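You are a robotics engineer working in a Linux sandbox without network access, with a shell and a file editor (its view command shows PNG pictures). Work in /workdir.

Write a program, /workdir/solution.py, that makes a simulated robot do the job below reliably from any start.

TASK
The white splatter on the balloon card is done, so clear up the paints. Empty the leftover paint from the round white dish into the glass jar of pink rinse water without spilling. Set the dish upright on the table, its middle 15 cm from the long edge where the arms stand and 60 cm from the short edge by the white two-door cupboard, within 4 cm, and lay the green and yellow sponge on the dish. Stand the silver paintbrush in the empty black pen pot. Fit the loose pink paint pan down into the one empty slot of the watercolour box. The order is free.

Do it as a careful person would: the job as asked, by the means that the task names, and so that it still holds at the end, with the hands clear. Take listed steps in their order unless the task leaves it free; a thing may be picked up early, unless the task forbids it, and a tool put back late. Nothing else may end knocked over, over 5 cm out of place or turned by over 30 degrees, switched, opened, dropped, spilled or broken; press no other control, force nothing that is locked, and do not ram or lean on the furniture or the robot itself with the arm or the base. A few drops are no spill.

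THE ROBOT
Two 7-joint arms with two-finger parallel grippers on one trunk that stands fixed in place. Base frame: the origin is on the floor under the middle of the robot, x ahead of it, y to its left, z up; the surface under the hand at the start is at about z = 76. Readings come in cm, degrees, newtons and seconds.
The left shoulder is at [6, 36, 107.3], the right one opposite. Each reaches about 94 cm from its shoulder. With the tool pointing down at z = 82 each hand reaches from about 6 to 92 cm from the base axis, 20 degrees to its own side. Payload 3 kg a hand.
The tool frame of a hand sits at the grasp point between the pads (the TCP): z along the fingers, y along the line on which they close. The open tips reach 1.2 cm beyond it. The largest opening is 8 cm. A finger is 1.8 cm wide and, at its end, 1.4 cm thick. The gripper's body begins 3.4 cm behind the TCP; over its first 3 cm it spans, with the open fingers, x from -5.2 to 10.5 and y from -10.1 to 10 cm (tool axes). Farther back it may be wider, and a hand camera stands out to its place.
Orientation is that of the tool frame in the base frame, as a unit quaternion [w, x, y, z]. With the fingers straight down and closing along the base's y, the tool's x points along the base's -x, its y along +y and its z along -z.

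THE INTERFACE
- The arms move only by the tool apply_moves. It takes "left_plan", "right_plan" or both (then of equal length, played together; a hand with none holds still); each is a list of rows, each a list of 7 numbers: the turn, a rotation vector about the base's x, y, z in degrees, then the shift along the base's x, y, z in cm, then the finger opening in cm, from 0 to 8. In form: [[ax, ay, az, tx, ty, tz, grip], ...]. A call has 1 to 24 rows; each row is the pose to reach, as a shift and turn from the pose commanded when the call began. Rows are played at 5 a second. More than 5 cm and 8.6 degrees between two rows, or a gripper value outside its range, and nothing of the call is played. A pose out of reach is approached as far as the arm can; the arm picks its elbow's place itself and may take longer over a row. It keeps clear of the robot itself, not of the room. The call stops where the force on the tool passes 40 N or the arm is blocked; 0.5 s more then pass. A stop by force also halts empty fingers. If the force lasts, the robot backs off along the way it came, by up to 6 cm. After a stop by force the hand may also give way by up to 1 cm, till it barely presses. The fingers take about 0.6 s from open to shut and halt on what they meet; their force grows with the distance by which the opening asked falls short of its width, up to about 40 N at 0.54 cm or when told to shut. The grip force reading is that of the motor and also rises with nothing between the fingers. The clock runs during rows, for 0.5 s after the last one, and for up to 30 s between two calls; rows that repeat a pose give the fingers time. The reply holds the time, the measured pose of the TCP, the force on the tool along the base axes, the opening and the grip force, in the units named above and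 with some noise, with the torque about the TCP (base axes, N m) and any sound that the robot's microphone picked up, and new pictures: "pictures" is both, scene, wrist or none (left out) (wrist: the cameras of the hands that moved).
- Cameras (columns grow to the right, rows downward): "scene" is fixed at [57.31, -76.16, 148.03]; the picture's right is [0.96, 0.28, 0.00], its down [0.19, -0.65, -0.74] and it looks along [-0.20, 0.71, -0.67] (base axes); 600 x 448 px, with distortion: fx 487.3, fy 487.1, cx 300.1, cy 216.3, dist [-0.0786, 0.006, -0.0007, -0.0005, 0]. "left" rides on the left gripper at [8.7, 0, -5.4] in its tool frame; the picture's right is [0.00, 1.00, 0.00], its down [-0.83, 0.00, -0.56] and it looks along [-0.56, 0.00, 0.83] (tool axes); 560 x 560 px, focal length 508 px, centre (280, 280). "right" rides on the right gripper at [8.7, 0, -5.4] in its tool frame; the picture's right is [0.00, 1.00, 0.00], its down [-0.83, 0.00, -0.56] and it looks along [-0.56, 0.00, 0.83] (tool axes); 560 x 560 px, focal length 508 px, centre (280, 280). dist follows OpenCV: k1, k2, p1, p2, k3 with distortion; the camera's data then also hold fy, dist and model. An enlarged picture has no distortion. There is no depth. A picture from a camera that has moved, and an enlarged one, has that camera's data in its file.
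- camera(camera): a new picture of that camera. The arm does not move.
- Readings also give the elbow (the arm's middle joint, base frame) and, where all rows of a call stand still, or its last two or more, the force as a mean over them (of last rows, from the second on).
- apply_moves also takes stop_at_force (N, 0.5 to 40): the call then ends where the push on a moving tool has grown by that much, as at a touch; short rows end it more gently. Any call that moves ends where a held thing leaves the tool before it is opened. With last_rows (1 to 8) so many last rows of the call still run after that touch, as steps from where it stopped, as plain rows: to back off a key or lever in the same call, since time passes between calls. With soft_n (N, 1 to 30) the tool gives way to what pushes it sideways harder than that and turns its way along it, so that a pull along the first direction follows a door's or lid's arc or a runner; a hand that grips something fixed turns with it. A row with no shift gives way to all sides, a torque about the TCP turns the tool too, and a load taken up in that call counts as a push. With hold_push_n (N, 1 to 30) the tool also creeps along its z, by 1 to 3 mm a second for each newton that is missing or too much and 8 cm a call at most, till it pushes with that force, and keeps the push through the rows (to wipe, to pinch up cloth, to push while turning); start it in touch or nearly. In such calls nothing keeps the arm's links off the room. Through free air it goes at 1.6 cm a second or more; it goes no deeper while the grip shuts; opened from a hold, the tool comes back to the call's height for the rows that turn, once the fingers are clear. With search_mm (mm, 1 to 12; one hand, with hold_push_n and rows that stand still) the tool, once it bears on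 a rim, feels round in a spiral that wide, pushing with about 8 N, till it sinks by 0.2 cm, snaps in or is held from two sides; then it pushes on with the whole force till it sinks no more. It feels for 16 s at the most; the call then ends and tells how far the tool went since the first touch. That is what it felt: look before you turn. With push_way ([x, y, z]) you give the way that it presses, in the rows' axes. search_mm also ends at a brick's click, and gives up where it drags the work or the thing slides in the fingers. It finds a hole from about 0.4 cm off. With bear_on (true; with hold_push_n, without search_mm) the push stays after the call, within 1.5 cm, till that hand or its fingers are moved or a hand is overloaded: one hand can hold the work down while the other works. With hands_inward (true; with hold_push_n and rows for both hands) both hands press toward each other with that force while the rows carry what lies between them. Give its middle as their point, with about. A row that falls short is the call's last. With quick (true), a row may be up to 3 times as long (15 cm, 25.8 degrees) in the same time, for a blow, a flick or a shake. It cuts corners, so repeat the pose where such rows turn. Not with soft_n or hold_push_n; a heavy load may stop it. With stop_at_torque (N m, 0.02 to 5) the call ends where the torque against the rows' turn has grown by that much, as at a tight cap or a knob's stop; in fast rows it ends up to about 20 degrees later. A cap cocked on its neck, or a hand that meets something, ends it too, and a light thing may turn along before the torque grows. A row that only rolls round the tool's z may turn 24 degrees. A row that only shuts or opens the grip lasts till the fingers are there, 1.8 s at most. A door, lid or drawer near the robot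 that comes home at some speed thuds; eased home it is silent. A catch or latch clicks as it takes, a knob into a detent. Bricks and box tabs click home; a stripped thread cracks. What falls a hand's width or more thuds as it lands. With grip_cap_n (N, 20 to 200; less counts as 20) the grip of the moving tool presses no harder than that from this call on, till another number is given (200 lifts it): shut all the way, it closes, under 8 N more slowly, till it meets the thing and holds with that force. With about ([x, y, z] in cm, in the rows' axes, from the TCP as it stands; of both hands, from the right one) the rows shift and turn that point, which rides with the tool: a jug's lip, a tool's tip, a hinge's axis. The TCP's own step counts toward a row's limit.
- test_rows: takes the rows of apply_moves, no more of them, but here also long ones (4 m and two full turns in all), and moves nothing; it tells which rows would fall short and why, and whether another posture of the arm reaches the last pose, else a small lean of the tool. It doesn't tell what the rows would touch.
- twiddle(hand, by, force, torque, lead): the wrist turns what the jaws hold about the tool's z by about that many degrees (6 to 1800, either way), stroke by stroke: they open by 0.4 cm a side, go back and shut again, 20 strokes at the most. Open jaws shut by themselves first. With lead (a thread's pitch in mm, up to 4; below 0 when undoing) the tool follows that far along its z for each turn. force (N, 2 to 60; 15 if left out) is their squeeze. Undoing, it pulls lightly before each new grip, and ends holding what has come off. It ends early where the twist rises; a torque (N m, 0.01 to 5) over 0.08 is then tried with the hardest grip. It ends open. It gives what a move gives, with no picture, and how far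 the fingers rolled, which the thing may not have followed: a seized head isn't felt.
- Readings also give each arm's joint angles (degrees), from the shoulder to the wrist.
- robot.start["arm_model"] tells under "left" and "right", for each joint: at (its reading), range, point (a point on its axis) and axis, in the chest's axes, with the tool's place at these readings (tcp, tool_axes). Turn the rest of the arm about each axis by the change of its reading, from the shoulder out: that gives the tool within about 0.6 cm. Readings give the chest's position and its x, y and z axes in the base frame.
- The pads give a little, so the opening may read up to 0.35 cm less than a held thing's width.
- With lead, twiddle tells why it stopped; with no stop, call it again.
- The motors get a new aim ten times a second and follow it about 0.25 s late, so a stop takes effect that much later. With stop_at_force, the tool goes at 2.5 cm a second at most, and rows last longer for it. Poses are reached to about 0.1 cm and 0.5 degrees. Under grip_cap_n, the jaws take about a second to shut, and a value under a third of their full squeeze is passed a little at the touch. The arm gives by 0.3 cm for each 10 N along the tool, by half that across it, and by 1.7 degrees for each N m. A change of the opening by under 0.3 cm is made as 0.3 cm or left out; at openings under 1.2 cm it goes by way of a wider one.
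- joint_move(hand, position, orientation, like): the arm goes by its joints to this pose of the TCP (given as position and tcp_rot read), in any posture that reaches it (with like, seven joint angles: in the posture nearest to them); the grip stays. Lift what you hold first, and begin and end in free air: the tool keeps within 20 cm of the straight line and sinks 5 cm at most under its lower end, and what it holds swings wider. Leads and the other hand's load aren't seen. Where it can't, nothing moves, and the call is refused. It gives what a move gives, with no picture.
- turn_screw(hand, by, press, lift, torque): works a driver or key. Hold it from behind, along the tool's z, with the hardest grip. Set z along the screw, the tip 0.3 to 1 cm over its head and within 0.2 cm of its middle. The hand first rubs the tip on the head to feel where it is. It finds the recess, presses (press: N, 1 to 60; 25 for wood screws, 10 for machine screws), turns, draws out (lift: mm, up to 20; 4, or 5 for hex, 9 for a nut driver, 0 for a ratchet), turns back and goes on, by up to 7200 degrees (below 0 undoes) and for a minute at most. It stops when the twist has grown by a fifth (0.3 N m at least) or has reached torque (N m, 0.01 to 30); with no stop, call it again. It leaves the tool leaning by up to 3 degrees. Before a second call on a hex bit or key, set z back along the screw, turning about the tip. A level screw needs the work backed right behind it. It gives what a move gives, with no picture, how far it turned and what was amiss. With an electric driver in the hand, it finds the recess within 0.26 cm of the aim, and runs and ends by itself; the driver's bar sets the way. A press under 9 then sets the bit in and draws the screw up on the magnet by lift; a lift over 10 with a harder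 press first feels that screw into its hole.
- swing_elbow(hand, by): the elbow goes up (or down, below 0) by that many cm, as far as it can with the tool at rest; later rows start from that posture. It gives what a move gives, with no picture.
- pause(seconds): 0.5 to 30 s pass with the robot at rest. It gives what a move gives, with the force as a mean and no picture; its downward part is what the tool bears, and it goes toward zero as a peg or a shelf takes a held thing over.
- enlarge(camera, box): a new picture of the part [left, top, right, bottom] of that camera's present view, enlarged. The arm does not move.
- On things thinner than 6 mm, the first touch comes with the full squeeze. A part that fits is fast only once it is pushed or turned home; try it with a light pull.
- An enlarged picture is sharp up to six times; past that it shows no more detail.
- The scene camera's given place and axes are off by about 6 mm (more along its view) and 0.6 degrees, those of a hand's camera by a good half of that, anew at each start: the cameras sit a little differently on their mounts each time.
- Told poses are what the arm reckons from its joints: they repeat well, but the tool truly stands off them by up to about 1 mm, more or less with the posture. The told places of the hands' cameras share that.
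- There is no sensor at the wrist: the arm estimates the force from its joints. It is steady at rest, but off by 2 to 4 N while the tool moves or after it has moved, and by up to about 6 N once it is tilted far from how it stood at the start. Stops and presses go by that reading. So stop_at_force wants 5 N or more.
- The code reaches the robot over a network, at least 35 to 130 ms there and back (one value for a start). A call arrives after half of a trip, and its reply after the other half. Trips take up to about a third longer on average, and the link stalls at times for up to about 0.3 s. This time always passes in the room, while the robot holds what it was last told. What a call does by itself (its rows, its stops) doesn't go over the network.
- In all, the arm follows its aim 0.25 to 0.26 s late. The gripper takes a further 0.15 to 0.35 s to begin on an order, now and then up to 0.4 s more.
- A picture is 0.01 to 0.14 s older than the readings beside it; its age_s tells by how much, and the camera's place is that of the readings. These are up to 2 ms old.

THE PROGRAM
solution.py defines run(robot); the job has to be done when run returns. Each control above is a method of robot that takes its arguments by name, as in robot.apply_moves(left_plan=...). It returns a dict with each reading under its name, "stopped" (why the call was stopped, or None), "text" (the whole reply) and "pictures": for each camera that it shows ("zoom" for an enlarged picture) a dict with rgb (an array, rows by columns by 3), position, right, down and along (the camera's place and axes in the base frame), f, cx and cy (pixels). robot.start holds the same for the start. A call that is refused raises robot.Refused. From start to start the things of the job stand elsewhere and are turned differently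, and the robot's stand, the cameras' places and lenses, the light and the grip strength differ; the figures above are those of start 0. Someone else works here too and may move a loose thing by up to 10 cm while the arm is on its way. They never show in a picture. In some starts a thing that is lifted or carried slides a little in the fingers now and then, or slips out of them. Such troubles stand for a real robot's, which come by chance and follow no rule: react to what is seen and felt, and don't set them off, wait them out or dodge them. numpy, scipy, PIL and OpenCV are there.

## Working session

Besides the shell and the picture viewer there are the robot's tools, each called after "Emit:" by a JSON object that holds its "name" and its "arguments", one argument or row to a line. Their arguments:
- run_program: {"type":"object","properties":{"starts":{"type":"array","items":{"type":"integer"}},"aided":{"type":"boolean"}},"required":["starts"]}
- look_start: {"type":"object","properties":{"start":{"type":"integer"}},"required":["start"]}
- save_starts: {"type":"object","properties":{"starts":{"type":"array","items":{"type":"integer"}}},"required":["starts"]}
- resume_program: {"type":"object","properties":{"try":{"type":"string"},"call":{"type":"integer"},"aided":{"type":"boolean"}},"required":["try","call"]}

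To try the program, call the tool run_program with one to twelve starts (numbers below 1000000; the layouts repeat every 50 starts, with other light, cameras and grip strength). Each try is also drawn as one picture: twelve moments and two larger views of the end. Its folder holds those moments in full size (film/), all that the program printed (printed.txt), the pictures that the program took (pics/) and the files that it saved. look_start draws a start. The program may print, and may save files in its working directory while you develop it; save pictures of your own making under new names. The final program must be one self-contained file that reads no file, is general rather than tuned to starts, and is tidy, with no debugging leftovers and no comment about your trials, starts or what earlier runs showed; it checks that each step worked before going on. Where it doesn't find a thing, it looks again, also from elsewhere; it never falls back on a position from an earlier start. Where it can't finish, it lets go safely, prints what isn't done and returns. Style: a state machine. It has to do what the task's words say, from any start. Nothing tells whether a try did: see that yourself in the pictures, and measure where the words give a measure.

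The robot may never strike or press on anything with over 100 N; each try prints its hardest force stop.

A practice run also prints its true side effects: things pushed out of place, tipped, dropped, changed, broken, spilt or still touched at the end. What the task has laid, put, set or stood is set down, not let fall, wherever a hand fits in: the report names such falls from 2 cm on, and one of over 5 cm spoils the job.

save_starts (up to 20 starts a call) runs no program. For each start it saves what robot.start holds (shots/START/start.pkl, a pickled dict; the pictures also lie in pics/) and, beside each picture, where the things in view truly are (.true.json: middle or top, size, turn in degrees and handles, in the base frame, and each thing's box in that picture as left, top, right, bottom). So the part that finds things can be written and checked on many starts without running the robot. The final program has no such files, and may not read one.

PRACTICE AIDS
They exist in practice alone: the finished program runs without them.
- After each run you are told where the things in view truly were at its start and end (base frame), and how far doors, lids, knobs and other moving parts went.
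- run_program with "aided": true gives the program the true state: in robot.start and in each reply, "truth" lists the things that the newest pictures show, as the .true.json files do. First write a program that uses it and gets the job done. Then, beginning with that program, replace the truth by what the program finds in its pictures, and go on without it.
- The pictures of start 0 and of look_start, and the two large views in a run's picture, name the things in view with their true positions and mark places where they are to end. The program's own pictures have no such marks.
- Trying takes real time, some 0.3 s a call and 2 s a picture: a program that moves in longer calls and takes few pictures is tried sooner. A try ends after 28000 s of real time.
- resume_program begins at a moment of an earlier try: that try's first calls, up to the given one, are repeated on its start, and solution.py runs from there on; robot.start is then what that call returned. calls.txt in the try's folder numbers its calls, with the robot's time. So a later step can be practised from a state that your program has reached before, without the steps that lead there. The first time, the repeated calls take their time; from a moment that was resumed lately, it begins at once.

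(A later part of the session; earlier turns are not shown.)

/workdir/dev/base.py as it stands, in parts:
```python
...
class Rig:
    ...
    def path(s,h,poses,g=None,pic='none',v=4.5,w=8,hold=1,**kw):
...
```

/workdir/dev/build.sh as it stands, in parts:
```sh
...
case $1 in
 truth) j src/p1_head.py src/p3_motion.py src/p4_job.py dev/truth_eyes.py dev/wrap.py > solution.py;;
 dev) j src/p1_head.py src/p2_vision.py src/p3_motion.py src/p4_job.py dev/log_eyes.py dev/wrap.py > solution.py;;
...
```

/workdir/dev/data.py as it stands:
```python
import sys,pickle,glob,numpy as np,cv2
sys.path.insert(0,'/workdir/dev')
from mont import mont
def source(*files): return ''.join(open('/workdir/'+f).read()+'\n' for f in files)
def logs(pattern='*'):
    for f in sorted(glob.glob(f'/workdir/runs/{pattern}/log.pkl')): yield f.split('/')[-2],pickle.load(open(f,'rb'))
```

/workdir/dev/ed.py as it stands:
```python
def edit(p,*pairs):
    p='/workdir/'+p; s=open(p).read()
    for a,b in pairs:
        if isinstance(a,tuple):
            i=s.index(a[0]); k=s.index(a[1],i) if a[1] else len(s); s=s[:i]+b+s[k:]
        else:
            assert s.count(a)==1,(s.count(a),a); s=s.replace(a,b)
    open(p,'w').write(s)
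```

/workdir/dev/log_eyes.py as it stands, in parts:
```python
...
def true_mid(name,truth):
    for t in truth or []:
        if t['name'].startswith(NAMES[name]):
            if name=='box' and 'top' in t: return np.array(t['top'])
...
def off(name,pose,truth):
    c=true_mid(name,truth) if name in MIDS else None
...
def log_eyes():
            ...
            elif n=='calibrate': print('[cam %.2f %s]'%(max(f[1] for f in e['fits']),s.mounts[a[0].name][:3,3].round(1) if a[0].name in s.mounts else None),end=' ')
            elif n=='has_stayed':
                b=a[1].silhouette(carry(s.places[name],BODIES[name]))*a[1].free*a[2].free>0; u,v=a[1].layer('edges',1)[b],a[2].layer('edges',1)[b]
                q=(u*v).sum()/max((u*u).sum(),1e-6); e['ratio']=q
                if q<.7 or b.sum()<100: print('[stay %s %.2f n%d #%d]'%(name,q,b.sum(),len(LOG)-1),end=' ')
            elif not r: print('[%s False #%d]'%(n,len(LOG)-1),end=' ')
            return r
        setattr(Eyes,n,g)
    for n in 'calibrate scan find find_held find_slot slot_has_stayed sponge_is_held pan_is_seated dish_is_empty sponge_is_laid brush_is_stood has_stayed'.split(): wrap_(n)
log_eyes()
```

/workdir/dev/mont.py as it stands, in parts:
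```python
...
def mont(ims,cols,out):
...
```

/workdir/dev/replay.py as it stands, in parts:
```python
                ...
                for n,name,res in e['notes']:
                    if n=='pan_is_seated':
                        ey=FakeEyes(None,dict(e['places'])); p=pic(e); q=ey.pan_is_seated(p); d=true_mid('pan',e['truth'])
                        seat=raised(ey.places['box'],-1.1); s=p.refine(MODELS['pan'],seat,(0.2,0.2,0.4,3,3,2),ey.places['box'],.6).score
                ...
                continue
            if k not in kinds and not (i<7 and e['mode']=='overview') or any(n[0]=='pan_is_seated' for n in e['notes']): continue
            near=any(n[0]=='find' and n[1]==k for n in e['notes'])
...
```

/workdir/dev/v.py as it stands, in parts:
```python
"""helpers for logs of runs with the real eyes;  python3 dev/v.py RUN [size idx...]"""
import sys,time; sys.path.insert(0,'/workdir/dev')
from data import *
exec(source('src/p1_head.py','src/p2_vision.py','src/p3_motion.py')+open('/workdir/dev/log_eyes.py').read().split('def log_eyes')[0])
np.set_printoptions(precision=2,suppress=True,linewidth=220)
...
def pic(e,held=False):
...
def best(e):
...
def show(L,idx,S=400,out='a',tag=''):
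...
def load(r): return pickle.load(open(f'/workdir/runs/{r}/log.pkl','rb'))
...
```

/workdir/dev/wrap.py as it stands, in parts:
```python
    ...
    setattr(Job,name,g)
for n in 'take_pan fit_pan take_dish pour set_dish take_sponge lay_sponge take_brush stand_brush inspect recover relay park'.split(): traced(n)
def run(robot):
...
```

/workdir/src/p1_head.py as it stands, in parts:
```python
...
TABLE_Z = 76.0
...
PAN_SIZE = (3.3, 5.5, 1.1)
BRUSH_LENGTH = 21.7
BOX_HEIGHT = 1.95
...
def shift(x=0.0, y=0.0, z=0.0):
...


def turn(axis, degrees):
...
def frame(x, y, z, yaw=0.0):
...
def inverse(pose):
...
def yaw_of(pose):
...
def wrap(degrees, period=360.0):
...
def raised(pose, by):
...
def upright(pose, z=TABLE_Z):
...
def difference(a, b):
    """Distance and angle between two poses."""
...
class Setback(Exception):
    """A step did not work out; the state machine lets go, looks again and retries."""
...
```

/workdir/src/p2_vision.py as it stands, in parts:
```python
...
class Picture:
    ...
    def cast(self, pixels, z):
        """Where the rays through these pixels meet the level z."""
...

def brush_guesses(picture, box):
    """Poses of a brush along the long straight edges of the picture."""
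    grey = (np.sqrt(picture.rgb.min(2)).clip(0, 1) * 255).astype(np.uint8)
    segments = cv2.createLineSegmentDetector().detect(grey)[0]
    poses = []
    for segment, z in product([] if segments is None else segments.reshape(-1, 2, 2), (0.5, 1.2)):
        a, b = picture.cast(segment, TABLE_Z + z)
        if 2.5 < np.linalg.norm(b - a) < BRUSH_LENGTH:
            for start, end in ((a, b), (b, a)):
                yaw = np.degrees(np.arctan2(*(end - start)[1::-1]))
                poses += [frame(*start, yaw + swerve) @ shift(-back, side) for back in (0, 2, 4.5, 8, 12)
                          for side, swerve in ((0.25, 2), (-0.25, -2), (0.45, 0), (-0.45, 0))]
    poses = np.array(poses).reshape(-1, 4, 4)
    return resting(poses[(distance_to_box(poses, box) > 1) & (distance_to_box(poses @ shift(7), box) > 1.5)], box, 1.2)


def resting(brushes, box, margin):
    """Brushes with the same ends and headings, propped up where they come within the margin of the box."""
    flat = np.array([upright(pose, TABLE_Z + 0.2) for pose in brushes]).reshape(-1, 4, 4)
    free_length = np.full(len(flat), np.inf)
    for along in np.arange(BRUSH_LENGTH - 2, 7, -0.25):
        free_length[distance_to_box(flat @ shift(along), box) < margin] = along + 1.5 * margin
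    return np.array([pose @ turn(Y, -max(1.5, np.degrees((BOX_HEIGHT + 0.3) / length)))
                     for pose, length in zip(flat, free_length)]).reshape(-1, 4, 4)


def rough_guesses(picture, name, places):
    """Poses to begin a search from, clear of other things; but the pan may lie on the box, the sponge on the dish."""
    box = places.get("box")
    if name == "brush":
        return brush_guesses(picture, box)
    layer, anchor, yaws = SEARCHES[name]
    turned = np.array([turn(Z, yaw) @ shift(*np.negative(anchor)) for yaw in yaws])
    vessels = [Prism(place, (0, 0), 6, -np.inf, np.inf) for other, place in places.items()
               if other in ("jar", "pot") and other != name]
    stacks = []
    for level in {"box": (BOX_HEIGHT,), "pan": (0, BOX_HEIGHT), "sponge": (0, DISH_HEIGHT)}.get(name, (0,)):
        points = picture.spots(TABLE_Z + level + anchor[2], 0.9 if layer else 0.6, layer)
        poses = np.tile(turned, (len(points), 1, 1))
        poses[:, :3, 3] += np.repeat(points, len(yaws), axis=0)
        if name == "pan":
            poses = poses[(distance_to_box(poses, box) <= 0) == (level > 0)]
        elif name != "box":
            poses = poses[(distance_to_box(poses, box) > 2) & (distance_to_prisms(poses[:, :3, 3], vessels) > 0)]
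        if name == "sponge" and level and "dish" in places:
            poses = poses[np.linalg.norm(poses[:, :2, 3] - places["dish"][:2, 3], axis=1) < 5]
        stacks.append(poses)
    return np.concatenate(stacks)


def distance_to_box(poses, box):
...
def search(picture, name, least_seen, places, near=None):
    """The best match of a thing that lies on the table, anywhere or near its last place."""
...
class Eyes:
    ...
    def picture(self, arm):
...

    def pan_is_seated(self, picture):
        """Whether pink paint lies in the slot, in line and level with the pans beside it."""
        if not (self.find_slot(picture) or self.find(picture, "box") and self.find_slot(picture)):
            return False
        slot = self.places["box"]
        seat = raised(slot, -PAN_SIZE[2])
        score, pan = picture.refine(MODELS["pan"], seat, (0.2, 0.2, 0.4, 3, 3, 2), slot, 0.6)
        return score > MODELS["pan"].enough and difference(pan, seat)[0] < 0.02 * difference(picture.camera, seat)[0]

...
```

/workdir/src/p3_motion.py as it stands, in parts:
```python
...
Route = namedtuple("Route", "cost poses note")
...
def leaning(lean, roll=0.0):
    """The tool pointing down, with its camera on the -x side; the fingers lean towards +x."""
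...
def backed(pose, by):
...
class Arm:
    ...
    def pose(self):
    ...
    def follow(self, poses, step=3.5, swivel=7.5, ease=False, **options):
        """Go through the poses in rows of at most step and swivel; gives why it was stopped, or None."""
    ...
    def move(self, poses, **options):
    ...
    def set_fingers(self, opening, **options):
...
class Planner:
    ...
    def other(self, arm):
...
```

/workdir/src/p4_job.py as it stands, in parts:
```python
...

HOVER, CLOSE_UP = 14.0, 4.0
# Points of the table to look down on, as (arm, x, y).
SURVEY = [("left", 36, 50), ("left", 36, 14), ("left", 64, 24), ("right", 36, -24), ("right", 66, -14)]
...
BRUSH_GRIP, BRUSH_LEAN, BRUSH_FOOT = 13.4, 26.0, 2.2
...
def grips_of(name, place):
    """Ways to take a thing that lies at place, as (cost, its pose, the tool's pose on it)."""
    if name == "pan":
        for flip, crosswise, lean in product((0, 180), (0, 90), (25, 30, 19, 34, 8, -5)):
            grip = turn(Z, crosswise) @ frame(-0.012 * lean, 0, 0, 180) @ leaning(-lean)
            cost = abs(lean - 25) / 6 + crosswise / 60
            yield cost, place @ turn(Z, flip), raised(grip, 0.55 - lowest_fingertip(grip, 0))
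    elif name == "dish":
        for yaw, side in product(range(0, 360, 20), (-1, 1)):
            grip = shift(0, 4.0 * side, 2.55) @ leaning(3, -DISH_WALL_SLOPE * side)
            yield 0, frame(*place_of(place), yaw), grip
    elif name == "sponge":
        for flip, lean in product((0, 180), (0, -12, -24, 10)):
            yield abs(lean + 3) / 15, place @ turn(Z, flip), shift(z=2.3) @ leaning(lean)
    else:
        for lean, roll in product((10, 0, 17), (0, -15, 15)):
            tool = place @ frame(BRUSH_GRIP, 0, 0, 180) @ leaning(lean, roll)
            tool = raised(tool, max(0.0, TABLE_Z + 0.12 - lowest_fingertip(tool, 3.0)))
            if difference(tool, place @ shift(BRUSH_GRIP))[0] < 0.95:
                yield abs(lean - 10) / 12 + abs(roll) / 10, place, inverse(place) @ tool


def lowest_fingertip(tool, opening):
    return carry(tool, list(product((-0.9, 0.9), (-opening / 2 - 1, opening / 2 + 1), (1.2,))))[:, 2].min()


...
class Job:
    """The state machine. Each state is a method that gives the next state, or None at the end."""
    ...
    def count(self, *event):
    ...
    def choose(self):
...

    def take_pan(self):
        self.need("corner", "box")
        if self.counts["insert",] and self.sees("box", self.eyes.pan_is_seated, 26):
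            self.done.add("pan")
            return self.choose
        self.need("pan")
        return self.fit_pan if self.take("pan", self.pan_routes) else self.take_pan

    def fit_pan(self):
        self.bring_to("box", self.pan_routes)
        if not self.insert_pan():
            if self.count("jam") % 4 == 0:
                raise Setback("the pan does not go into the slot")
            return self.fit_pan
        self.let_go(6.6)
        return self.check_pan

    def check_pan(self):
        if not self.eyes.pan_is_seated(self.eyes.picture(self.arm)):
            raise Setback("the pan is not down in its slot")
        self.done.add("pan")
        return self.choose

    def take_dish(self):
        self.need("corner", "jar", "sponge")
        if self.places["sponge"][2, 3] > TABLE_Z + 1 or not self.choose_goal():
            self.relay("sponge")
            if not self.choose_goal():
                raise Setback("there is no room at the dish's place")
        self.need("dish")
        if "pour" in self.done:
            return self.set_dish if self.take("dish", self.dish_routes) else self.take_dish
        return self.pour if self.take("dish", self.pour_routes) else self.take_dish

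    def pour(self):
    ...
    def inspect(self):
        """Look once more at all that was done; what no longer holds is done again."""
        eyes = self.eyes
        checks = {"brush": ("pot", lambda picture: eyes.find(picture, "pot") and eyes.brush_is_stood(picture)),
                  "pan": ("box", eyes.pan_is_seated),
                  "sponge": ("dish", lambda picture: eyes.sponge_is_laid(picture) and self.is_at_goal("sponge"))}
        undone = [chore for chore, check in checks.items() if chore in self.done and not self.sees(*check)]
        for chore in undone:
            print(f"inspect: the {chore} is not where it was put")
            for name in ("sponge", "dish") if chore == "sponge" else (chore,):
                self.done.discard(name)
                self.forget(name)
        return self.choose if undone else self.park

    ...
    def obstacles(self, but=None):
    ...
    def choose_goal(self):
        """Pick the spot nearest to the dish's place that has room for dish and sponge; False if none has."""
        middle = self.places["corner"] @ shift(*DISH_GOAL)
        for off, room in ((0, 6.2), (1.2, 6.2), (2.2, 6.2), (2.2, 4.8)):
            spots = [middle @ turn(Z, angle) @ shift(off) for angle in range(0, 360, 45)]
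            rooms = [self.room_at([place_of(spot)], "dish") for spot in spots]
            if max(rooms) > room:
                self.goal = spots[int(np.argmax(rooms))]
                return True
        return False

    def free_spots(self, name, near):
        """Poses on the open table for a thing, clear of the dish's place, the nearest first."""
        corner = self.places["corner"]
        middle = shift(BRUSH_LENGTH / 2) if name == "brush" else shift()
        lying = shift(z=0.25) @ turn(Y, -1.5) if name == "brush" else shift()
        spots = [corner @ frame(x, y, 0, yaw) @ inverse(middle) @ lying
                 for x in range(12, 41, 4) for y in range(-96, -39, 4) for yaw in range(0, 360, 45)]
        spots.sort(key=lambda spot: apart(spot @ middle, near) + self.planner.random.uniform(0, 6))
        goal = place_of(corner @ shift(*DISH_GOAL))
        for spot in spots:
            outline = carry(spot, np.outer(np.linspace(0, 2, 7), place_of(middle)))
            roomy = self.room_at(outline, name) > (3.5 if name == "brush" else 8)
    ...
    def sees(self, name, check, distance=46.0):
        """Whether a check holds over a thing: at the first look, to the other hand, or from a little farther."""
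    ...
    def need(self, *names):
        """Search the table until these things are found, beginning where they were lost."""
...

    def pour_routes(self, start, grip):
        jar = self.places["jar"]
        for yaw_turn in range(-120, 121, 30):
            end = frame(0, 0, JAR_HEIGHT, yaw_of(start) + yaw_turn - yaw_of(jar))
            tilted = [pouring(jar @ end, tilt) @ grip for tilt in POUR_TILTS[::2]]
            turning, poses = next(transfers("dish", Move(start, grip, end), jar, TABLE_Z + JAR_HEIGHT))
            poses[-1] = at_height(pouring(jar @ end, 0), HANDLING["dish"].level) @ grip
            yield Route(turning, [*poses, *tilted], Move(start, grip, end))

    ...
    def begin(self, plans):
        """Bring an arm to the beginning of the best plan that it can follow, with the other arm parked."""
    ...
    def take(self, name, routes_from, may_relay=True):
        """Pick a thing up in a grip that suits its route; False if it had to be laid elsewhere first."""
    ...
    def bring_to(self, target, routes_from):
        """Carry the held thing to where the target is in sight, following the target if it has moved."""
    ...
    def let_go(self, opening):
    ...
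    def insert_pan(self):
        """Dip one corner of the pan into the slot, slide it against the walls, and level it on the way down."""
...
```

View /workdir/view/a.png

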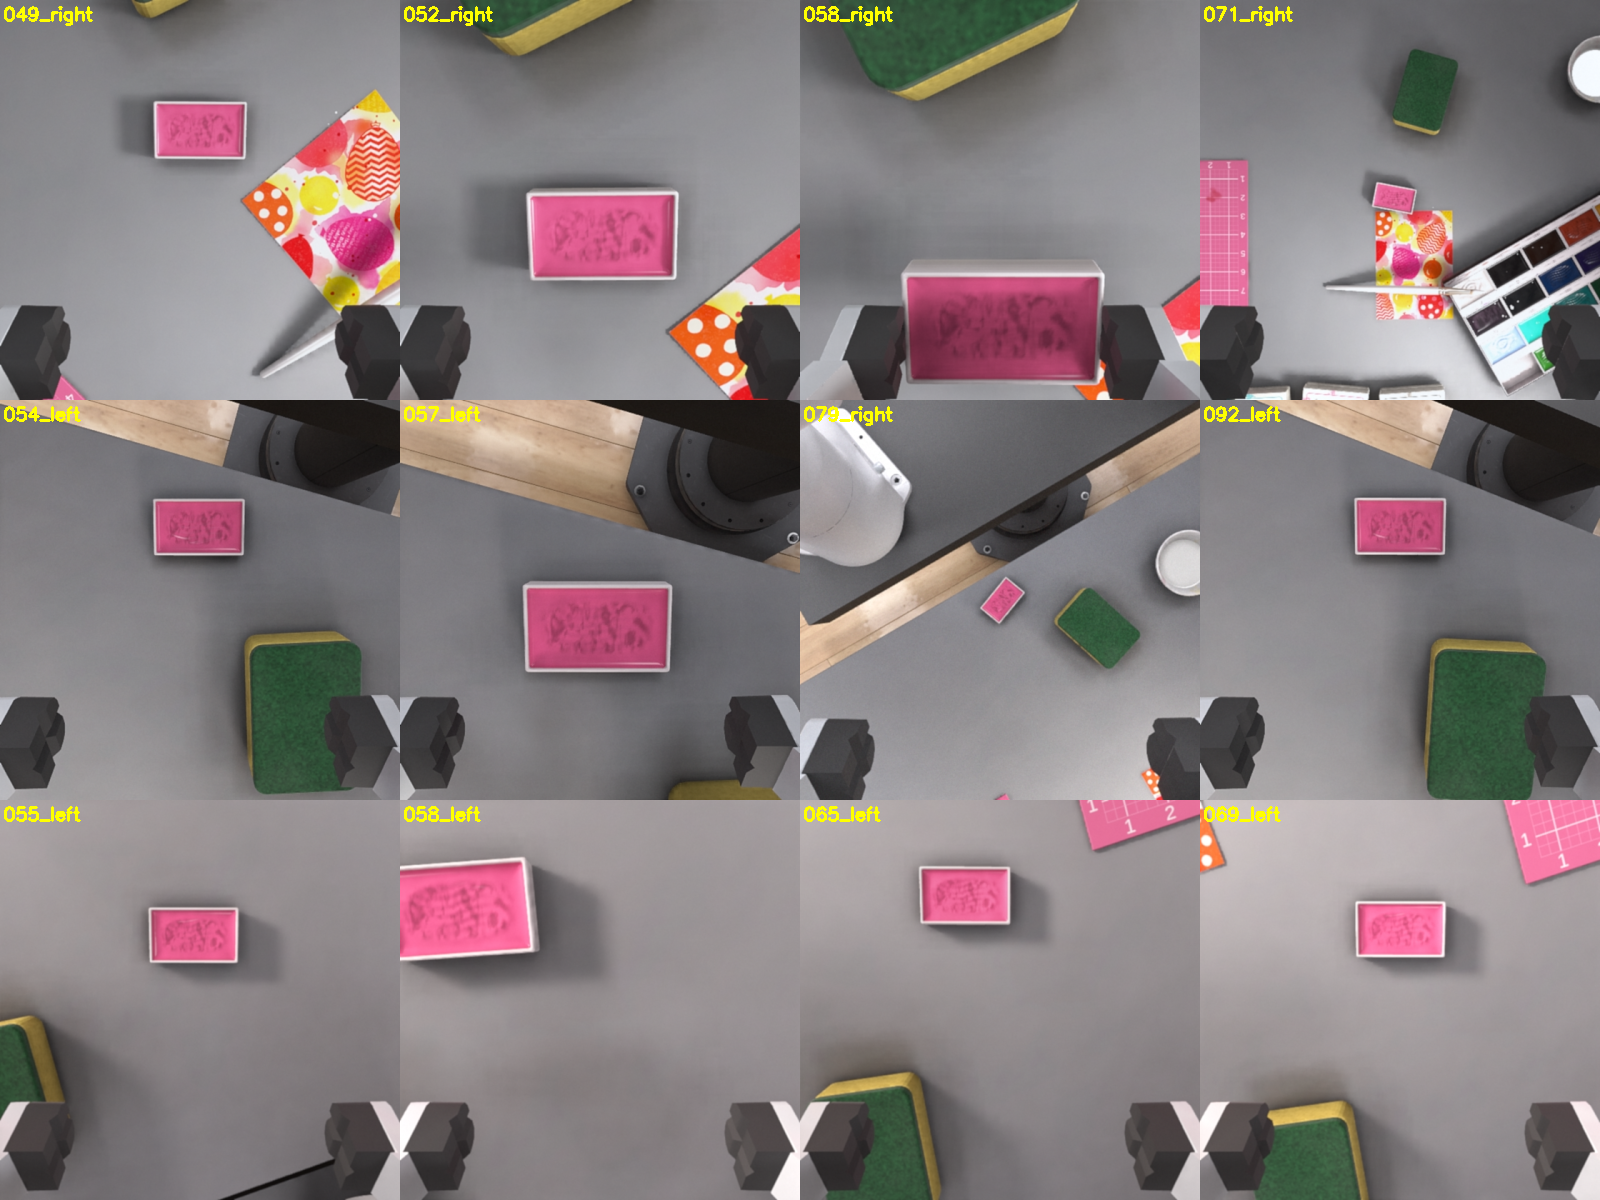

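```bash
cd /workdir; cat > /tmp/e.py <<'E'
import sys; sys.path.insert(0,'/workdir/dev')
from ed import edit
edit('src/p2_vision.py',('''    def pan_is_seated(self, picture):
        """Whether pink paint lies in the slot, in line and level with the pans beside it."""''','''    def pan_is_in_slot(self, picture):
        """Whether pink paint lies in the slot, in line with the pans beside it."""'''),
('difference(pan, seat)[0] < 0.02 * difference(picture.camera, seat)[0]','difference(pan, seat)[0] < 1.0'))
edit('src/p4_job.py',(('    def take_pan(self):','    def take_dish('),'''    def take_pan(self):
        self.need("corner", "box")
        # A pan that went into the slot but was not found level is pressed again and taken out by turns.
        if self.counts["insert",] and self.count("reseat") % 2 and self.sees("box", self.eyes.pan_is_in_slot, 26):
            return self.press_pan
        self.need("pan")
        return self.fit_pan if self.take("pan", self.pan_routes) else self.take_pan

    def fit_pan(self):
        self.bring_to("box", self.pan_routes)
        if not self.insert_pan():
            if self.count("jam") % 4 == 0:
                raise Setback("the pan does not go into the slot")
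            return self.fit_pan
        self.let_go(6.6)
        return self.press_pan

    def press_pan(self):
        """Press the pan home along both its long sides, until the touch tells that it is level with the box."""
        plan = self.begin(self.planner.choose(list(self.press_routes()), self.obstacles("pan"), PRESS_OPENING))
        if not plan:
            raise Setback("no arm can reach the slot")
        if not self.eyes.pan_is_in_slot(self.eyes.picture(self.arm)):
            raise Setback("the pan is not in its slot")
        self.arm.set_fingers(PRESS_OPENING)
        slot = upright(self.places["box"], TABLE_Z + BOX_HEIGHT)
        touches = [slot @ shift(side) @ plan.route.note for side in (-1.2, 1.2)]
        if not any(max(self.press(touch, force) for touch in touches) < 0.3 for force in (12, 16, 22)):
            raise Setback("the pan is not down in its slot")
        self.arm.move([backed(self.arm.pose, HOVER)])
        self.done.add("pan")
        return self.choose

'''),
('"pan": ("box", eyes.pan_is_seated)','"pan": ("box", eyes.pan_is_in_slot)'),
('HOVER, CLOSE_UP = 14.0, 4.0\n','HOVER, CLOSE_UP, PRESS_OPENING = 14.0, 4.0, 3.0\n'),
('''    def pour_routes(self''','''    def press_routes(self):
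        """Routes that bring the lowest edge of the fingertips onto the slot; the note is the tool's pose there."""
        for lean in (25, 30, 19, 34, 12):
            tool = turn(Z, 180) @ leaning(-lean) @ shift(0.9, 0, -1.2)
            touch = self.places["box"] @ tool
            yield Route(abs(lean - 25) / 6, [backed(touch, HOVER), touch], tool)

    def pour_routes(self'''),
('''            return False
        return True


def run(robot):''','''            return False
        return True

    def press(self, touch, force):
        """Press with the fingertips down to a pose; gives how far above it they were held up."""
        self.arm.move([raised(touch, 1.5)], step=2.5)
        self.arm.follow([raised(touch, -0.2)], step=0.2, stop_at_force=force)
        held_up = self.arm.pose[2, 3] - touch[2, 3]
        self.arm.move([raised(touch, 1.5)], step=1)
        return held_up


def run(robot):'''))
E
python3 /tmp/e.py; sed -i 's/pan_is_seated dish_is_empty/pan_is_in_slot dish_is_empty/' dev/log_eyes.py; sed -i "s/n=='pan_is_seated'/n in('pan_is_seated','pan_is_in_slot')/; s/ey.pan_is_seated/ey.pan_is_in_slot/; s/n\[0\]=='pan_is_seated'/n[0] in('pan_is_seated','pan_is_in_slot')/" dev/replay.py; sed -i "s/take_pan fit_pan take_dish/take_pan fit_pan press_pan take_dish/" dev/wrap.py
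cat >> dev/wrap.py <<'E'
_press=Job.press
def press(s,t,f):
    h=_press(s,t,f); print('[press %.2f]'%h,end=' '); return h
Job.press=press
E
bash dev/build.sh dev; export OMP_NUM_THREADS=1 OPENBLAS_NUM_THREADS=1; cd dev; for s in 102 103 104 107; do python3 v.py 026_start$s | tr ' ' '\n' | grep -n -E "" | awk -F: '{printf "%s:%s ",$2,$3}' | cut -c1-1500; echo; echo; done
```

```text
1735 solution.py
0@7:calibrate/fingers1.13 1@9:overview/corner1.96 2@12:overview/corner1.94,box0.33,jar1.52,pot0.52,dish0.71,sponge0.50,brush1.26 3@16:overview/corner1.30,box0.76,jar1.60,pot0.96,dish1.86,pan1.44,brush1.30 4@19:overview/corner1.11,box1.56,jar0.60,pot0.53,dish0.87,sponge0.20,brush1.49 5@26:calibrate/fingers1.16 6@28:overview/corner1.26,jar0.48,pot0.50,dish1.66,sponge1.54,pan1.55,brush1.59 7@32:overview/corner1.13,box1.66,jar0.47,pot0.52,dish1.35,pan0.99,brush1.87 8@38:look_at/pan1.59 9@40:look_at/pan1.63 10@45:find_held/hpan3.25 11@58:overview/pan1.53 12@64:look_at/pan1.58 13@66:look_at/pan1.61 14@71:find_held/hpan3.29 15@75:find_held/hpan3.08 16@87:look_at/pan1.60 17@89:look_at/pan1.65 18@94:find_held/hpan3.26 19@97:find_held/hpan3.23 20@98:watch/ 21@99:look_at/slot3.61 22@101:find_held/hpan2.89 23@102:look_at/slot3.63 24@106:find_held/hpan2.96 25@110:check_pan/slot3.28,pan1.50 26@121:look_at/dish1.88 27@123:look_at/dish1.68 28@128:find_held/hdish1.03 29@134:find_held/hdish0.70 30@135:watch/ 31@136:look_at/jar1.37 32@138:watch/ 33@140:watch/ 34@142:watch/ 35@144:watch/ 36@146:watch/ 37@148:watch/ 38@152:find_held/hdish0.80 39@155:find_held/hdish0.92 40@166:overview/dish1.90 41@170:look_at/sponge1.39 42@172:look_at/sponge1.28 43@177:sponge_is_held/ 44@183:sponge_is_held/ 45@184:sponge_is_held/ 46@185:sponge_is_held/ 47@186:sponge_is_held/ 48@187:sponge_is_held/ 49@188:sponge_is_held/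 50@189:sponge_is_held/ 51@190:sponge_is_held/ 52@191:sponge_is_held/ 53@192:sponge_is_held/ 54@


0@8:calibrate/fingers1.09 1@10:overview/corner1.98 2@13:overview/corner1.98,box0.35,jar1.68,pot0.53,dish0.64,sponge0.49,brush1.31 3@17:overview/corner1.31,box0.46,jar1.58,pot0.63,dish1.87,brush1.26 4@20:overview/corner1.09,box1.65,jar0.58,pot1.16,dish0.82,brush1.36 5@27:calibrate/fingers1.16 6@29:overview/corner1.23,jar0.50,pot0.52,dish1.85,sponge1.50,pan1.54,brush1.58 7@33:overview/corner1.14,box1.66,jar0.47,pot0.55,dish0.83,pan1.59,brush1.89 8@44:look_at/pan1.56 9@46:look_at/pan1.62 10@52:look_at/pan1.58 11@54:look_at/pan1.61 12@59:find_held/hpan3.13 13@71:overview/pan1.45 14@78:look_at/pan1.50 15@80:look_at/pan1.53 16@85:find_held/hpan3.16 17@88:find_held/hpan3.12 18@89:watch/ 19@90:look_at/slot3.54 20@92:find_held/hpan2.92 21@93:look_at/slot3.53 22@97:find_held/hpan2.96 23@101:check_pan/slot3.36,pan1.50 24@106:look_at/dish1.88 25@108:look_at/dish1.57 26@113:find_held/hdish1.02 27@118:find_held/hdish0.87 28@119:watch/ 29@120:look_at/jar1.44 30@122:watch/ 31@124:watch/ 32@126:watch/ 33@128:watch/ 34@130:watch/ 35@132:watch/ 36@136:find_held/hdish0.92 37@139:find_held/hdish0.79 38@150:overview/dish1.91 39@154:look_at/sponge1.32 40@156:look_at/sponge1.21 41@162:sponge_is_held/ 42@166:sponge_is_held/ 43@167:watch/ 44@168:look_at/dish1.72 45@170:watch/ 46@172:watch/ 47@175:watch/ 48@179:lay_sponge/sponge1.33 49@185:look_at/brush1.76 50@187:look_at/brush1.65 51@202:overview/brush1.83 52@213:look_at/brush1.78 53@215:look_at/brush1.52 54@228:overview/brush1.29 55@237:overview/brus


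0@7:calibrate/fingers1.14 1@9:overview/corner1.92 2@12:overview/corner1.92,box0.18,jar1.40,pot0.62,dish0.65,sponge0.36,brush1.35 3@15:overview/corner1.50,jar1.39,pot0.59,dish1.85,sponge0.17,pan1.51,brush0.98 4@19:overview/corner1.12,box1.03,jar1.62,pot1.09,dish0.55,sponge0.30,pan0.61,brush1.22 5@26:calibrate/fingers1.13 6@28:overview/corner1.38,jar0.40,pot0.55,dish0.54,sponge1.37,pan1.34,brush0.89 7@32:overview/corner1.17,box1.71,jar0.55,pot0.44,dish0.85,pan1.57,brush1.92 8@38:look_at/pan1.57 9@40:look_at/pan1.62 10@45:find_held/hpan3.17 11@57:overview/pan1.53 12@62:look_at/pan1.58 13@64:look_at/pan1.62 14@69:find_held/hpan3.24 15@72:find_held/hpan3.20 16@73:watch/ 17@74:look_at/slot3.54 18@76:find_held/hpan3.02 19@77:look_at/slot3.40 20@81:find_held/hpan2.98 21@85:check_pan/slot3.31,pan1.49 22@95:look_at/dish1.74 23@97:look_at/dish1.54 24@102:find_held/hdish1.12 25@107:find_held/hdish1.00 26@108:watch/ 27@109:look_at/jar1.39 28@111:watch/ 29@113:watch/ 30@115:watch/ 31@117:watch/ 32@119:watch/ 33@121:watch/ 34@125:find_held/hdish1.12 35@128:find_held/hdish0.81 36@139:overview/dish1.90 37@143:look_at/sponge1.39 38@145:look_at/sponge1.29 39@150:sponge_is_held/ 40@156:sponge_is_held/ 41@157:sponge_is_held/ 42@158:sponge_is_held/ 43@159:sponge_is_held/ 44@160:sponge_is_held/ 45@161:sponge_is_held/ 46@162:sponge_is_held/ 47@163:sponge_is_held/ 48@164:sponge_is_held/ 49@165:sponge_is_held/ 50@166:sponge_is_held/ 51@167:sponge_is_held/ 52@168:sponge_is_held/ 53@169:sponge_is_held/ 


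0@7:calibrate/fingers1.08 1@9:overview/corner2.06 2@12:overview/corner2.06,box0.34,jar0.81,pot0.51,dish0.67,sponge0.47,pan0.08,brush1.06 3@16:overview/corner1.32,box0.70,jar1.73,pot0.61,dish1.88,brush1.05 4@19:overview/corner1.09,box1.20,jar0.54,pot1.09,dish0.80,sponge0.25,brush1.27 5@26:calibrate/fingers1.14 6@28:overview/corner1.19,jar0.45,pot0.53,dish1.88,sponge1.50,pan1.57,brush1.20 7@32:overview/corner1.12,box1.72,jar0.44,pot0.49,dish0.74,sponge1.18,pan0.92,brush1.82 8@39:look_at/pan1.59 9@41:look_at/pan1.64 10@46:find_held/hpan3.31 11@58:overview/pan0.80 12@67:overview/pan0.80 13@76:overview/pan0.81 14@82:overview/pan0.07 15@85:overview/ 16@88:overview/ 17@94:overview/pan0.74 18@98:overview/pan0.81 19@104:overview/ 20@107:overview/ 21@110:overview/ 22@114:overview/pan0.32 23@123:overview/pan0.66 24@128:overview/ 25@131:overview/ 26@134:overview/ 27@143:overview/pan0.80 28@146:overview/pan0.81 29@153:overview/ 30@156:overview/ 31@159:overview/ 32@162:overview/pan0.82 33@172:overview/pan0.83 34@175:overview/pan0.76 35@184:overview/pan0.81 36@194:overview/pan0.83 37@199:overview/ 38@202:overview/ 39@205:overview/ 40@211:overview/pan0.72 41@215:overview/pan0.78 42@220:overview/ 43@223:overview/ 44@227:overview/ 45@231:overview/pan0.36 46@240:overview/pan0.67 47@245:overview/ 48@248:overview/ 49@252:overview/ 50@263:overview/pan0.79 51@266:overview/pan0.82 52@273:overview/ 53@276:overview/ 54@280:overview/ 55@283:overview/pan0.82 56@292:overview/pan0.81 57@295:overview/pan0.
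```

```bash
cd /workdir/dev; export OMP_NUM_THREADS=1 OPENBLAS_NUM_THREADS=1; cat > /tmp/s.py <<'E'
import sys; sys.path.insert(0,'/workdir/dev')
from v import *
ims=[]
for s,idx in ((107,[11,12]),(102,None),(103,[54,55]),(104,None),(107,None)):
    L=load(f'026_start{s}')
    if idx is None:
        k='sponge' if s==102 else 'brush'
        c=[i for i,e in enumerate(L) if i>8 and e['mode']=='overview' and k in best(e)]
        idx=[c[0],c[0]+1] if s!=104 else [c[0],c[0]+2]
    for i in idx:
        e=L[i]; print(s,i,[(t['name'][:9],t['centre'],t.get('yaw'),t.get('tilt'),t.get('foot_top_z')) for t in e['truth'] if 'centre' in t and t['name'].startswith(('rose paint','sponge','round paint'))],{k:(round(v[0],2),v[1][:3,3].round(1)) for k,v in best(e).items()})
    ims+=show(L,idx,420,None,f'{s}:')
mont(ims,4,'/workdir/view/a.png')
E
python3 /tmp/s.py
```

```text
107 11 [('rose pain', [68.9, -18.4, 77.8], 93.0, 157, [76.0, 79.5]), ('round pai', [63.3, -25.1, 77.7], 94.0, 41, [75.5, 80.0]), ('sponge', [41.8, -23.0, 77.6], None, None, None)] {'pan': (0.8, array([ 59.2, -24.7,  75.9]))}
107 12 [('rose pain', [68.9, -18.4, 77.8], 93.0, 157, [76.0, 79.5]), ('round pai', [63.3, -25.1, 77.7], 94.0, 41, [75.5, 80.0]), ('sponge', [41.8, -23.0, 77.6], None, None, None)] {'pan': (0.8, array([ 59.3, -25. ,  75.9]))}
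102 58 [('rose pain', [73.5, -5.0, 77.4], -60.0, 0, [76.8, 77.9]), ('round pai', [62.5, -20.2, 77.7], 90.0, 10, [75.6, 79.8]), ('sponge', [32.3, -3.1, 78.7], None, None, None)] {'sponge': (1.14, array([32.2, -3.3, 75.9]))}
102 59 [('rose pain', [73.5, -5.0, 77.4], -60.0, 0, [76.8, 77.9]), ('round pai', [62.5, -20.2, 77.7], 90.0, 10, [75.6, 79.8]), ('sponge', [32.3, -3.1, 78.7], None, None, None)] {'sponge': (1.19, array([32.2, -3.3, 75.9]))}
103 54 [('rose pain', [73.5, -5.1, 77.4], 119.0, 0, [76.8, 77.9]), ('round pai', [58.2, 6.2, 78.4], 97.0, 37, [77.5, 79.3]), ('sponge', [32.1, 4.9, 80.4], None, None, None)] {'brush': (1.29, array([44.1, 34.7, 76.2]))}
103 55 [('rose pain', [73.5, -5.1, 77.4], 119.0, 0, [76.8, 77.9]), ('round pai', [58.2, 6.2, 78.4], 97.0, 37, [77.5, 79.3]), ('sponge', [32.1, 4.9, 80.4], None, None, None)] {'brush': (1.7, array([57. , 17.5, 76.2]))}
104 67 [('rose pain', [83.4, -5.0, 77.4], -61.0, 0, [76.8, 77.9]), ('round pai', [66.0, 17.1, 77.9], 104.0, 10, [75.5, 80.3]), ('sponge', [42.9, 4.8, 80.4], None, None, None)] {'brush': (2.0, array([63.9, 25.6, 76.2]))}
104 69 [('rose pain', [83.4, -5.0, 77.4], -61.0, 0, [76.8, 77.9]), ('round pai', [66.0, 17.1, 77.9], 104.0, 10, [75.5, 80.3]), ('sponge', [42.9, 4.8, 80.4], None, None, None)] {'brush': (2.07, array([63.3, 27.6, 76.2]))}
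107 148 [('rose pain', [68.9, -18.4, 77.8], 93.0, 157, [76.0, 79.5]), ('round pai', [57.8, -13.0, 78.6], 83.0, 148, [77.5, 79.6]), ('sponge', [32.8, 0.1, 80.4], None, None, None)] {'brush': (1.65, array([ 56.3, -23.6,  76.2]))}
107 149 [('rose pain', [68.9, -18.4, 77.8], 93.0, 157, [76.0, 79.5]), ('round pai', [57.8, -13.0, 78.6], 83.0, 148, [77.5, 79.6]), ('sponge', [32.8, 0.1, 80.4], None, None, None)] {'brush': (1.58, array([ 56.3, -23.8,  76.2]))}
```

View /workdir/view/a.png

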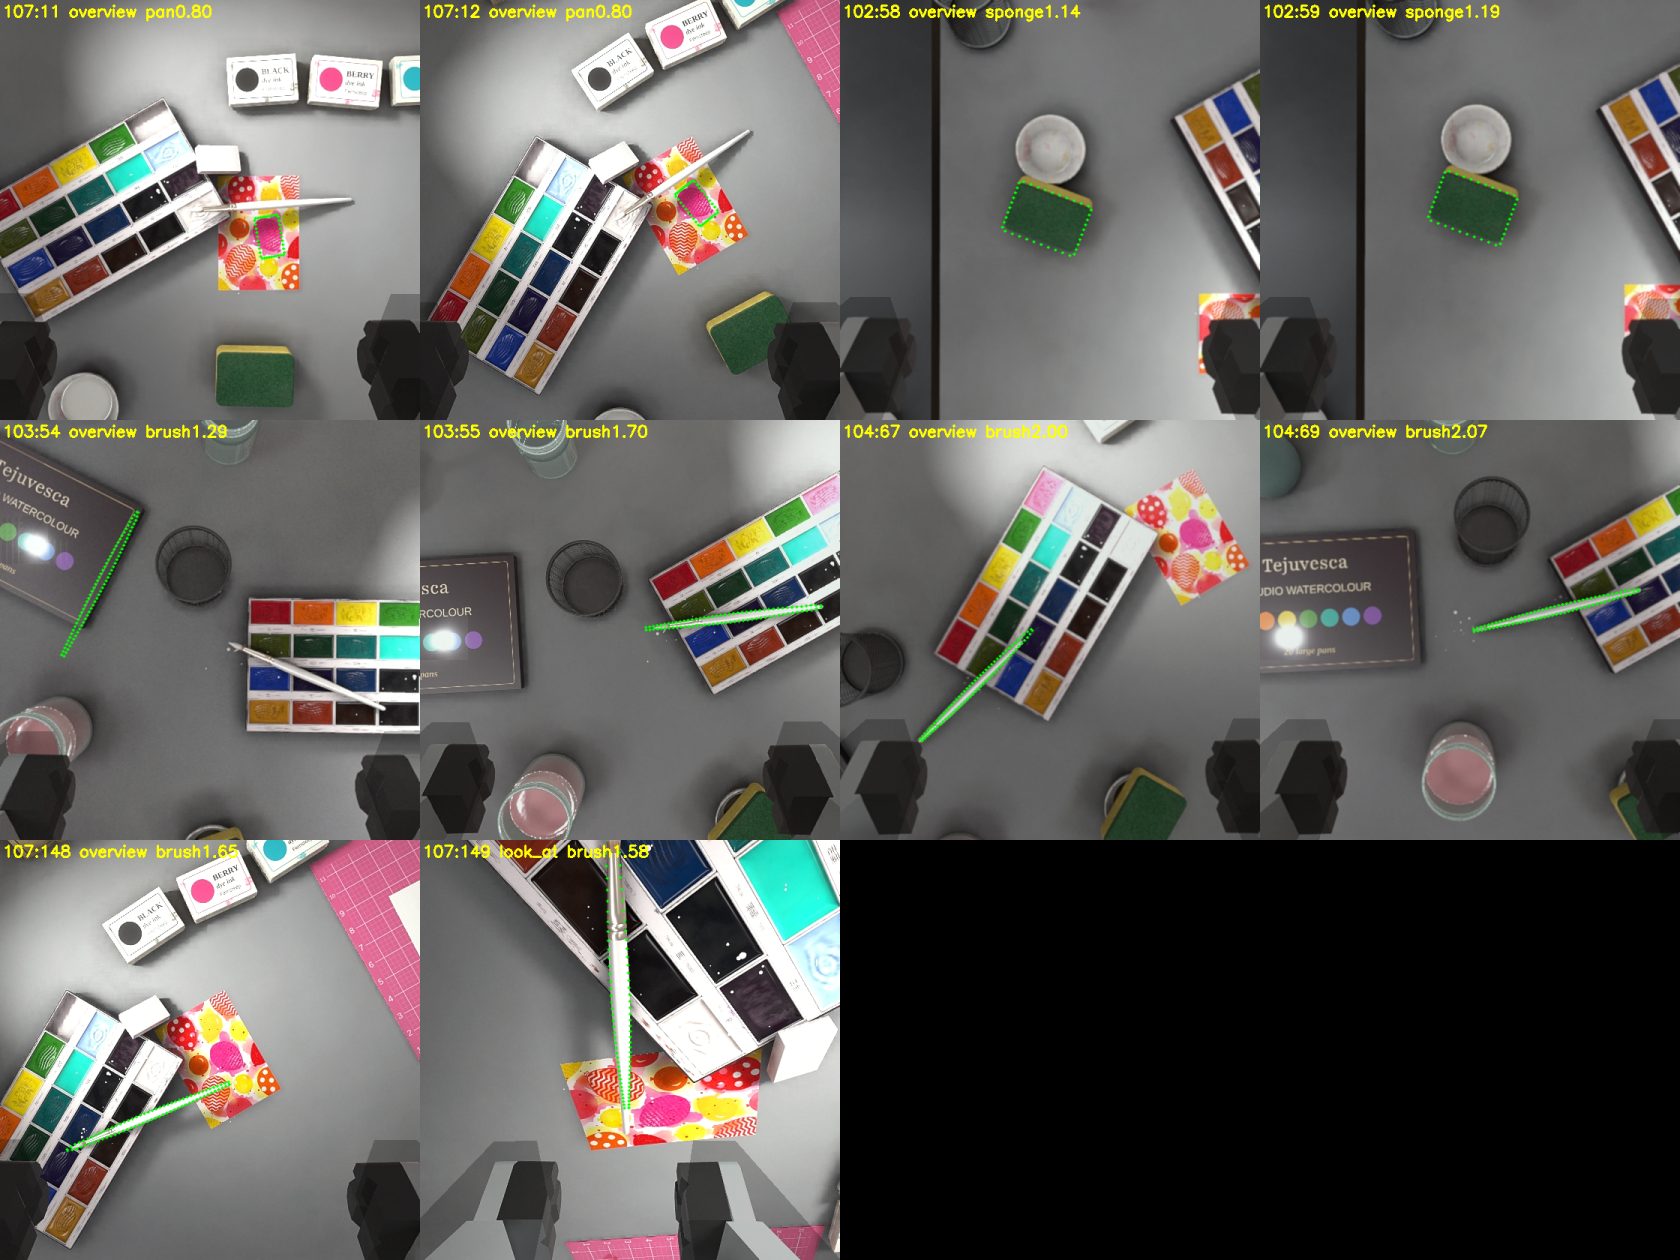

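```bash
cd /workdir; cp -r src /tmp/src_before; cat > /tmp/e.py <<'E'
import sys; sys.path.insert(0,'/workdir/dev')
from ed import edit
edit('src/p2_vision.py',(('def brush_guesses(','def rough_guesses('),'''def brush_guesses(picture, box):
    """Poses of a brush along the long straight edges of the picture, except those of the box's own grid."""
    grey = (np.sqrt(picture.rgb.min(2)).clip(0, 1) * 255).astype(np.uint8)
    segments = cv2.createLineSegmentDetector().detect(grey)[0]
    poses = []
    for segment, z in product([] if segments is None else segments.reshape(-1, 2, 2), (0.5, 1.2, 2.4)):
        a, b = picture.cast(segment, TABLE_Z + z)
        yaw = np.degrees(np.arctan2(*(b - a)[1::-1]))
        on_box = distance_to_box(shift(*(a + b) / 2)[None], box)[0] < 1
        if 2.5 < np.linalg.norm(b - a) < BRUSH_LENGTH and (abs(wrap(yaw - yaw_of(box), 90)) > 8 if on_box else z < 2):
            poses += [frame(*start, heading + swerve) @ shift(-back, side)
                      for start, heading in ((a, yaw), (b, yaw + 180)) for back in (0, 2, 4.5, 8, 12)
                      for side, swerve in ((0.25, 2), (-0.25, -2), (0.45, 0), (-0.45, 0))]
    return resting(poses, box, 1.2)


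def resting(brushes, box, margin):
    """Brushes with the same ends and headings, lying on the table, on the box, or from the one to the other."""
    flat = np.array([upright(pose, TABLE_Z + 0.2) for pose in brushes]).reshape(-1, 4, 4)
    stations = np.arange(0, BRUSH_LENGTH - 2, 0.25)
    borne = np.array([distance_to_box(flat @ shift(along), box) < margin for along in stations]).T
    poses = []
    for pose, stretch in zip(flat, map(stations.__getitem__, borne)):
        height, slope = 0.0, 0.026
        if len(stretch) and stretch[0] + 1.5 * margin > BRUSH_BALANCE:
            slope = (BOX_HEIGHT + 0.3) / (stretch[0] + 1.5 * margin)
        elif len(stretch) and stretch[-1] - 1.5 * margin < BRUSH_BALANCE:
            slope = -(BOX_HEIGHT + 0.2) / (BRUSH_LENGTH - stretch[-1] + 1.5 * margin)
            height = -slope * BRUSH_LENGTH
        elif len(stretch):
            height = BOX_HEIGHT
        poses.append(raised(pose, height) @ turn(Y, -np.degrees(slope)))
    return np.array(poses).reshape(-1, 4, 4)


'''))
edit('src/p1_head.py',('BRUSH_LENGTH = 21.7','BRUSH_LENGTH, BRUSH_BALANCE = 21.7, 11.0'))
edit('src/p4_job.py',(('        for lean, roll in product((10, 0, 17)','def lowest_fingertip'),'''        for lean, roll, floor in product((10, 0, 17), (0, -15, 15), (0, BOX_HEIGHT)):
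            tool = place @ frame(BRUSH_GRIP, 0, 0, 180) @ leaning(lean, roll)
            tool = raised(tool, max(0.0, TABLE_Z + floor + 0.12 - lowest_fingertip(tool, 3.0)))
            if difference(tool, place @ shift(BRUSH_GRIP))[0] < 0.95:
                yield abs(lean - 10) / 12 + abs(roll) / 10 + floor, place, inverse(place) @ tool


'''))
E
python3 /tmp/e.py; cd dev; export OMP_NUM_THREADS=1 OPENBLAS_NUM_THREADS=1; cat > /tmp/s.py <<'E'
import sys; sys.path.insert(0,'/workdir/dev')
from v import *
for s in (103,104,107):
    L=load(f'026_start{s}'); c=[i for i,e in enumerate(L) if i>8 and 'brush' in best(e)]
    for i in c[2:14]:
        e=L[i]; t0=time.time(); near=e['mode']!='overview'; pl=dict(e['places']); t=true_mid('brush',e['truth'])
        sc,p=search(pic(e,True),'brush',.6 if near else .9,pl,pl['brush'] if near else None)
        print(s,i,e['mode'],'%.2f'%sc,t,None if p is None else (off('brush',p,e['truth']),round(yaw_of(p))),'%.1fs'%(time.time()-t0))
E
python3 /tmp/s.py
```

```text
103 51 overview 1.83 [58.2  6.2 78.4] (array([-0.07,  0.59, -0.04]), -83) 1.1s
103 52 look_at 1.81 [58.2  6.2 78.4] (array([ 0.  , -0.69, -0.04]), -83) 1.3s
103 53 look_at 1.53 [58.2  6.2 78.4] (array([ 0.07, -0.56, -0.04]), -83) 1.4s
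103 54 overview 1.83 [58.2  6.2 78.4] (array([ 0.27, -0.07, -0.04]), -83) 1.2s
103 55 overview 1.81 [58.2  6.2 78.4] (array([-0.26,  0.41, -0.04]), -83) 1.2s
103 56 look_at 1.81 [58.2  6.2 78.4] (array([ 0.04, -0.62, -0.04]), -83) 1.4s
103 57 look_at 1.53 [58.2  6.2 78.4] (array([ 0.06, -0.41, -0.04]), -83) 1.4s
103 58 overview 1.83 [58.2  6.2 78.4] (array([ 0.24, -0.02, -0.04]), -83) 1.2s
103 59 overview 1.82 [58.2  6.2 78.4] (array([-0.26,  0.46, -0.04]), -83) 1.2s
103 60 overview 1.83 [58.2  6.2 78.4] (array([ 0.24, -0.05, -0.04]), -83) 1.1s
103 61 look_at 1.81 [58.2  6.2 78.4] (array([ 0.07, -0.55, -0.04]), -83) 1.3s
103 62 look_at 1.55 [58.2  6.2 78.4] (array([ 0.12, -0.47, -0.04]), -83) 1.3s
104 67 overview 1.99 [66.  17.1 77.9] (array([-0.57,  1.92, -0.43]), -76) 1.3s
104 68 overview 2.07 [66.  17.1 77.9] (array([-0.02,  0.48, -0.08]), -76) 1.2s
104 69 overview 2.06 [66.  17.1 77.9] (array([-0.02,  0.49, -0.08]), -76) 1.1s
104 70 overview 2.08 [66.  17.1 77.9] (array([-0.02,  0.48, -0.08]), -76) 1.1s
107 148 overview 1.67 [ 57.8 -13.   78.6] (array([-0.14, -0.32,  0.16]), 82) 1.4s
107 149 look_at 1.58 [ 57.8 -13.   78.6] (array([0.04, 0.08, 0.18]), 83) 1.2s
107 150 look_at 1.26 [ 57.8 -13.   78.6] (array([0.09, 0.38, 0.23]), 83) 1.3s
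107 151 overview 1.68 [ 57.8 -13.   78.6] (array([-0.15, -0.03,  0.16]), 82) 1.2s
107 152 look_at 1.59 [ 57.8 -13.   78.6] (array([0.06, 0.27, 0.16]), 82) 1.3s
107 153 look_at 1.26 [ 57.8 -13.   78.6] (array([0.07, 0.36, 0.18]), 83) 1.2s
107 154 overview 1.65 [ 57.8 -13.   78.6] (array([-0.15, -0.13,  0.16]), 82) 1.1s
107 155 look_at 1.57 [ 57.8 -13.   78.6] (array([0.05, 0.13, 0.18]), 83) 1.2s
107 156 look_at 1.23 [ 57.8 -13.   78.6] (array([0.08, 0.28, 0.23]), 83) 1.3s
107 157 overview 1.66 [ 57.8 -13.   78.6] (array([-0.07, -0.01,  0.16]), 82) 1.1s
107 158 look_at 1.59 [ 57.8 -13.   78.6] (array([0.07, 0.28, 0.16]), 82) 1.2s
107 159 look_at 1.25 [ 57.8 -13.   78.6] (array([0.11, 0.36, 0.23]), 83) 1.2s
```

```bash
cd /workdir/dev; export OMP_NUM_THREADS=1 OPENBLAS_NUM_THREADS=1; (timeout 560 python3 replay.py '023*' brush > /tmp/a.txt &  timeout 560 python3 replay.py '024*' brush > /tmp/b.txt; wait); cat /tmp/a.txt /tmp/b.txt
```

```text
('brush', 'find') right n=22 med 1.69 1.44(3s50#43) 1.51(3s56#49) 1.53(3s54#43) 1.55(3s52#45) 1.57(3s27#61) 1.57(3s55#43) | wrong 
('brush', 'scan') right n=13 med 1.86 1.48(3s53#5) 1.52(3s52#5) 1.60(3s55#5) 1.84(3s52#6) 1.84(3s57#6) 1.85(3s58#6) | wrong 1.45(3s57#3) 1.44(3s56#5) 1.43(3s56#3) 1.43(3s53#3) 1.43(3s52#3)
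('brush', 'find') right n=22 med 1.65 1.43(4s63#43) 1.55(4s65#45) 1.55(4s67#43) 1.57(4s66#43) 1.58(4s61#43) 1.58(4s62#43) | wrong 
('brush', 'scan') right n=15 med 1.87 1.17(4s68#5) 1.18(4s62#5) 1.20(4s60#5) 1.60(4s69#5) 1.83(4s65#6) 1.86(4s62#6) | wrong 1.48(4s69#3) 1.39(4s62#1) 1.38(4s67#3) 1.36(4s66#3) 1.36(4s61#3)
```

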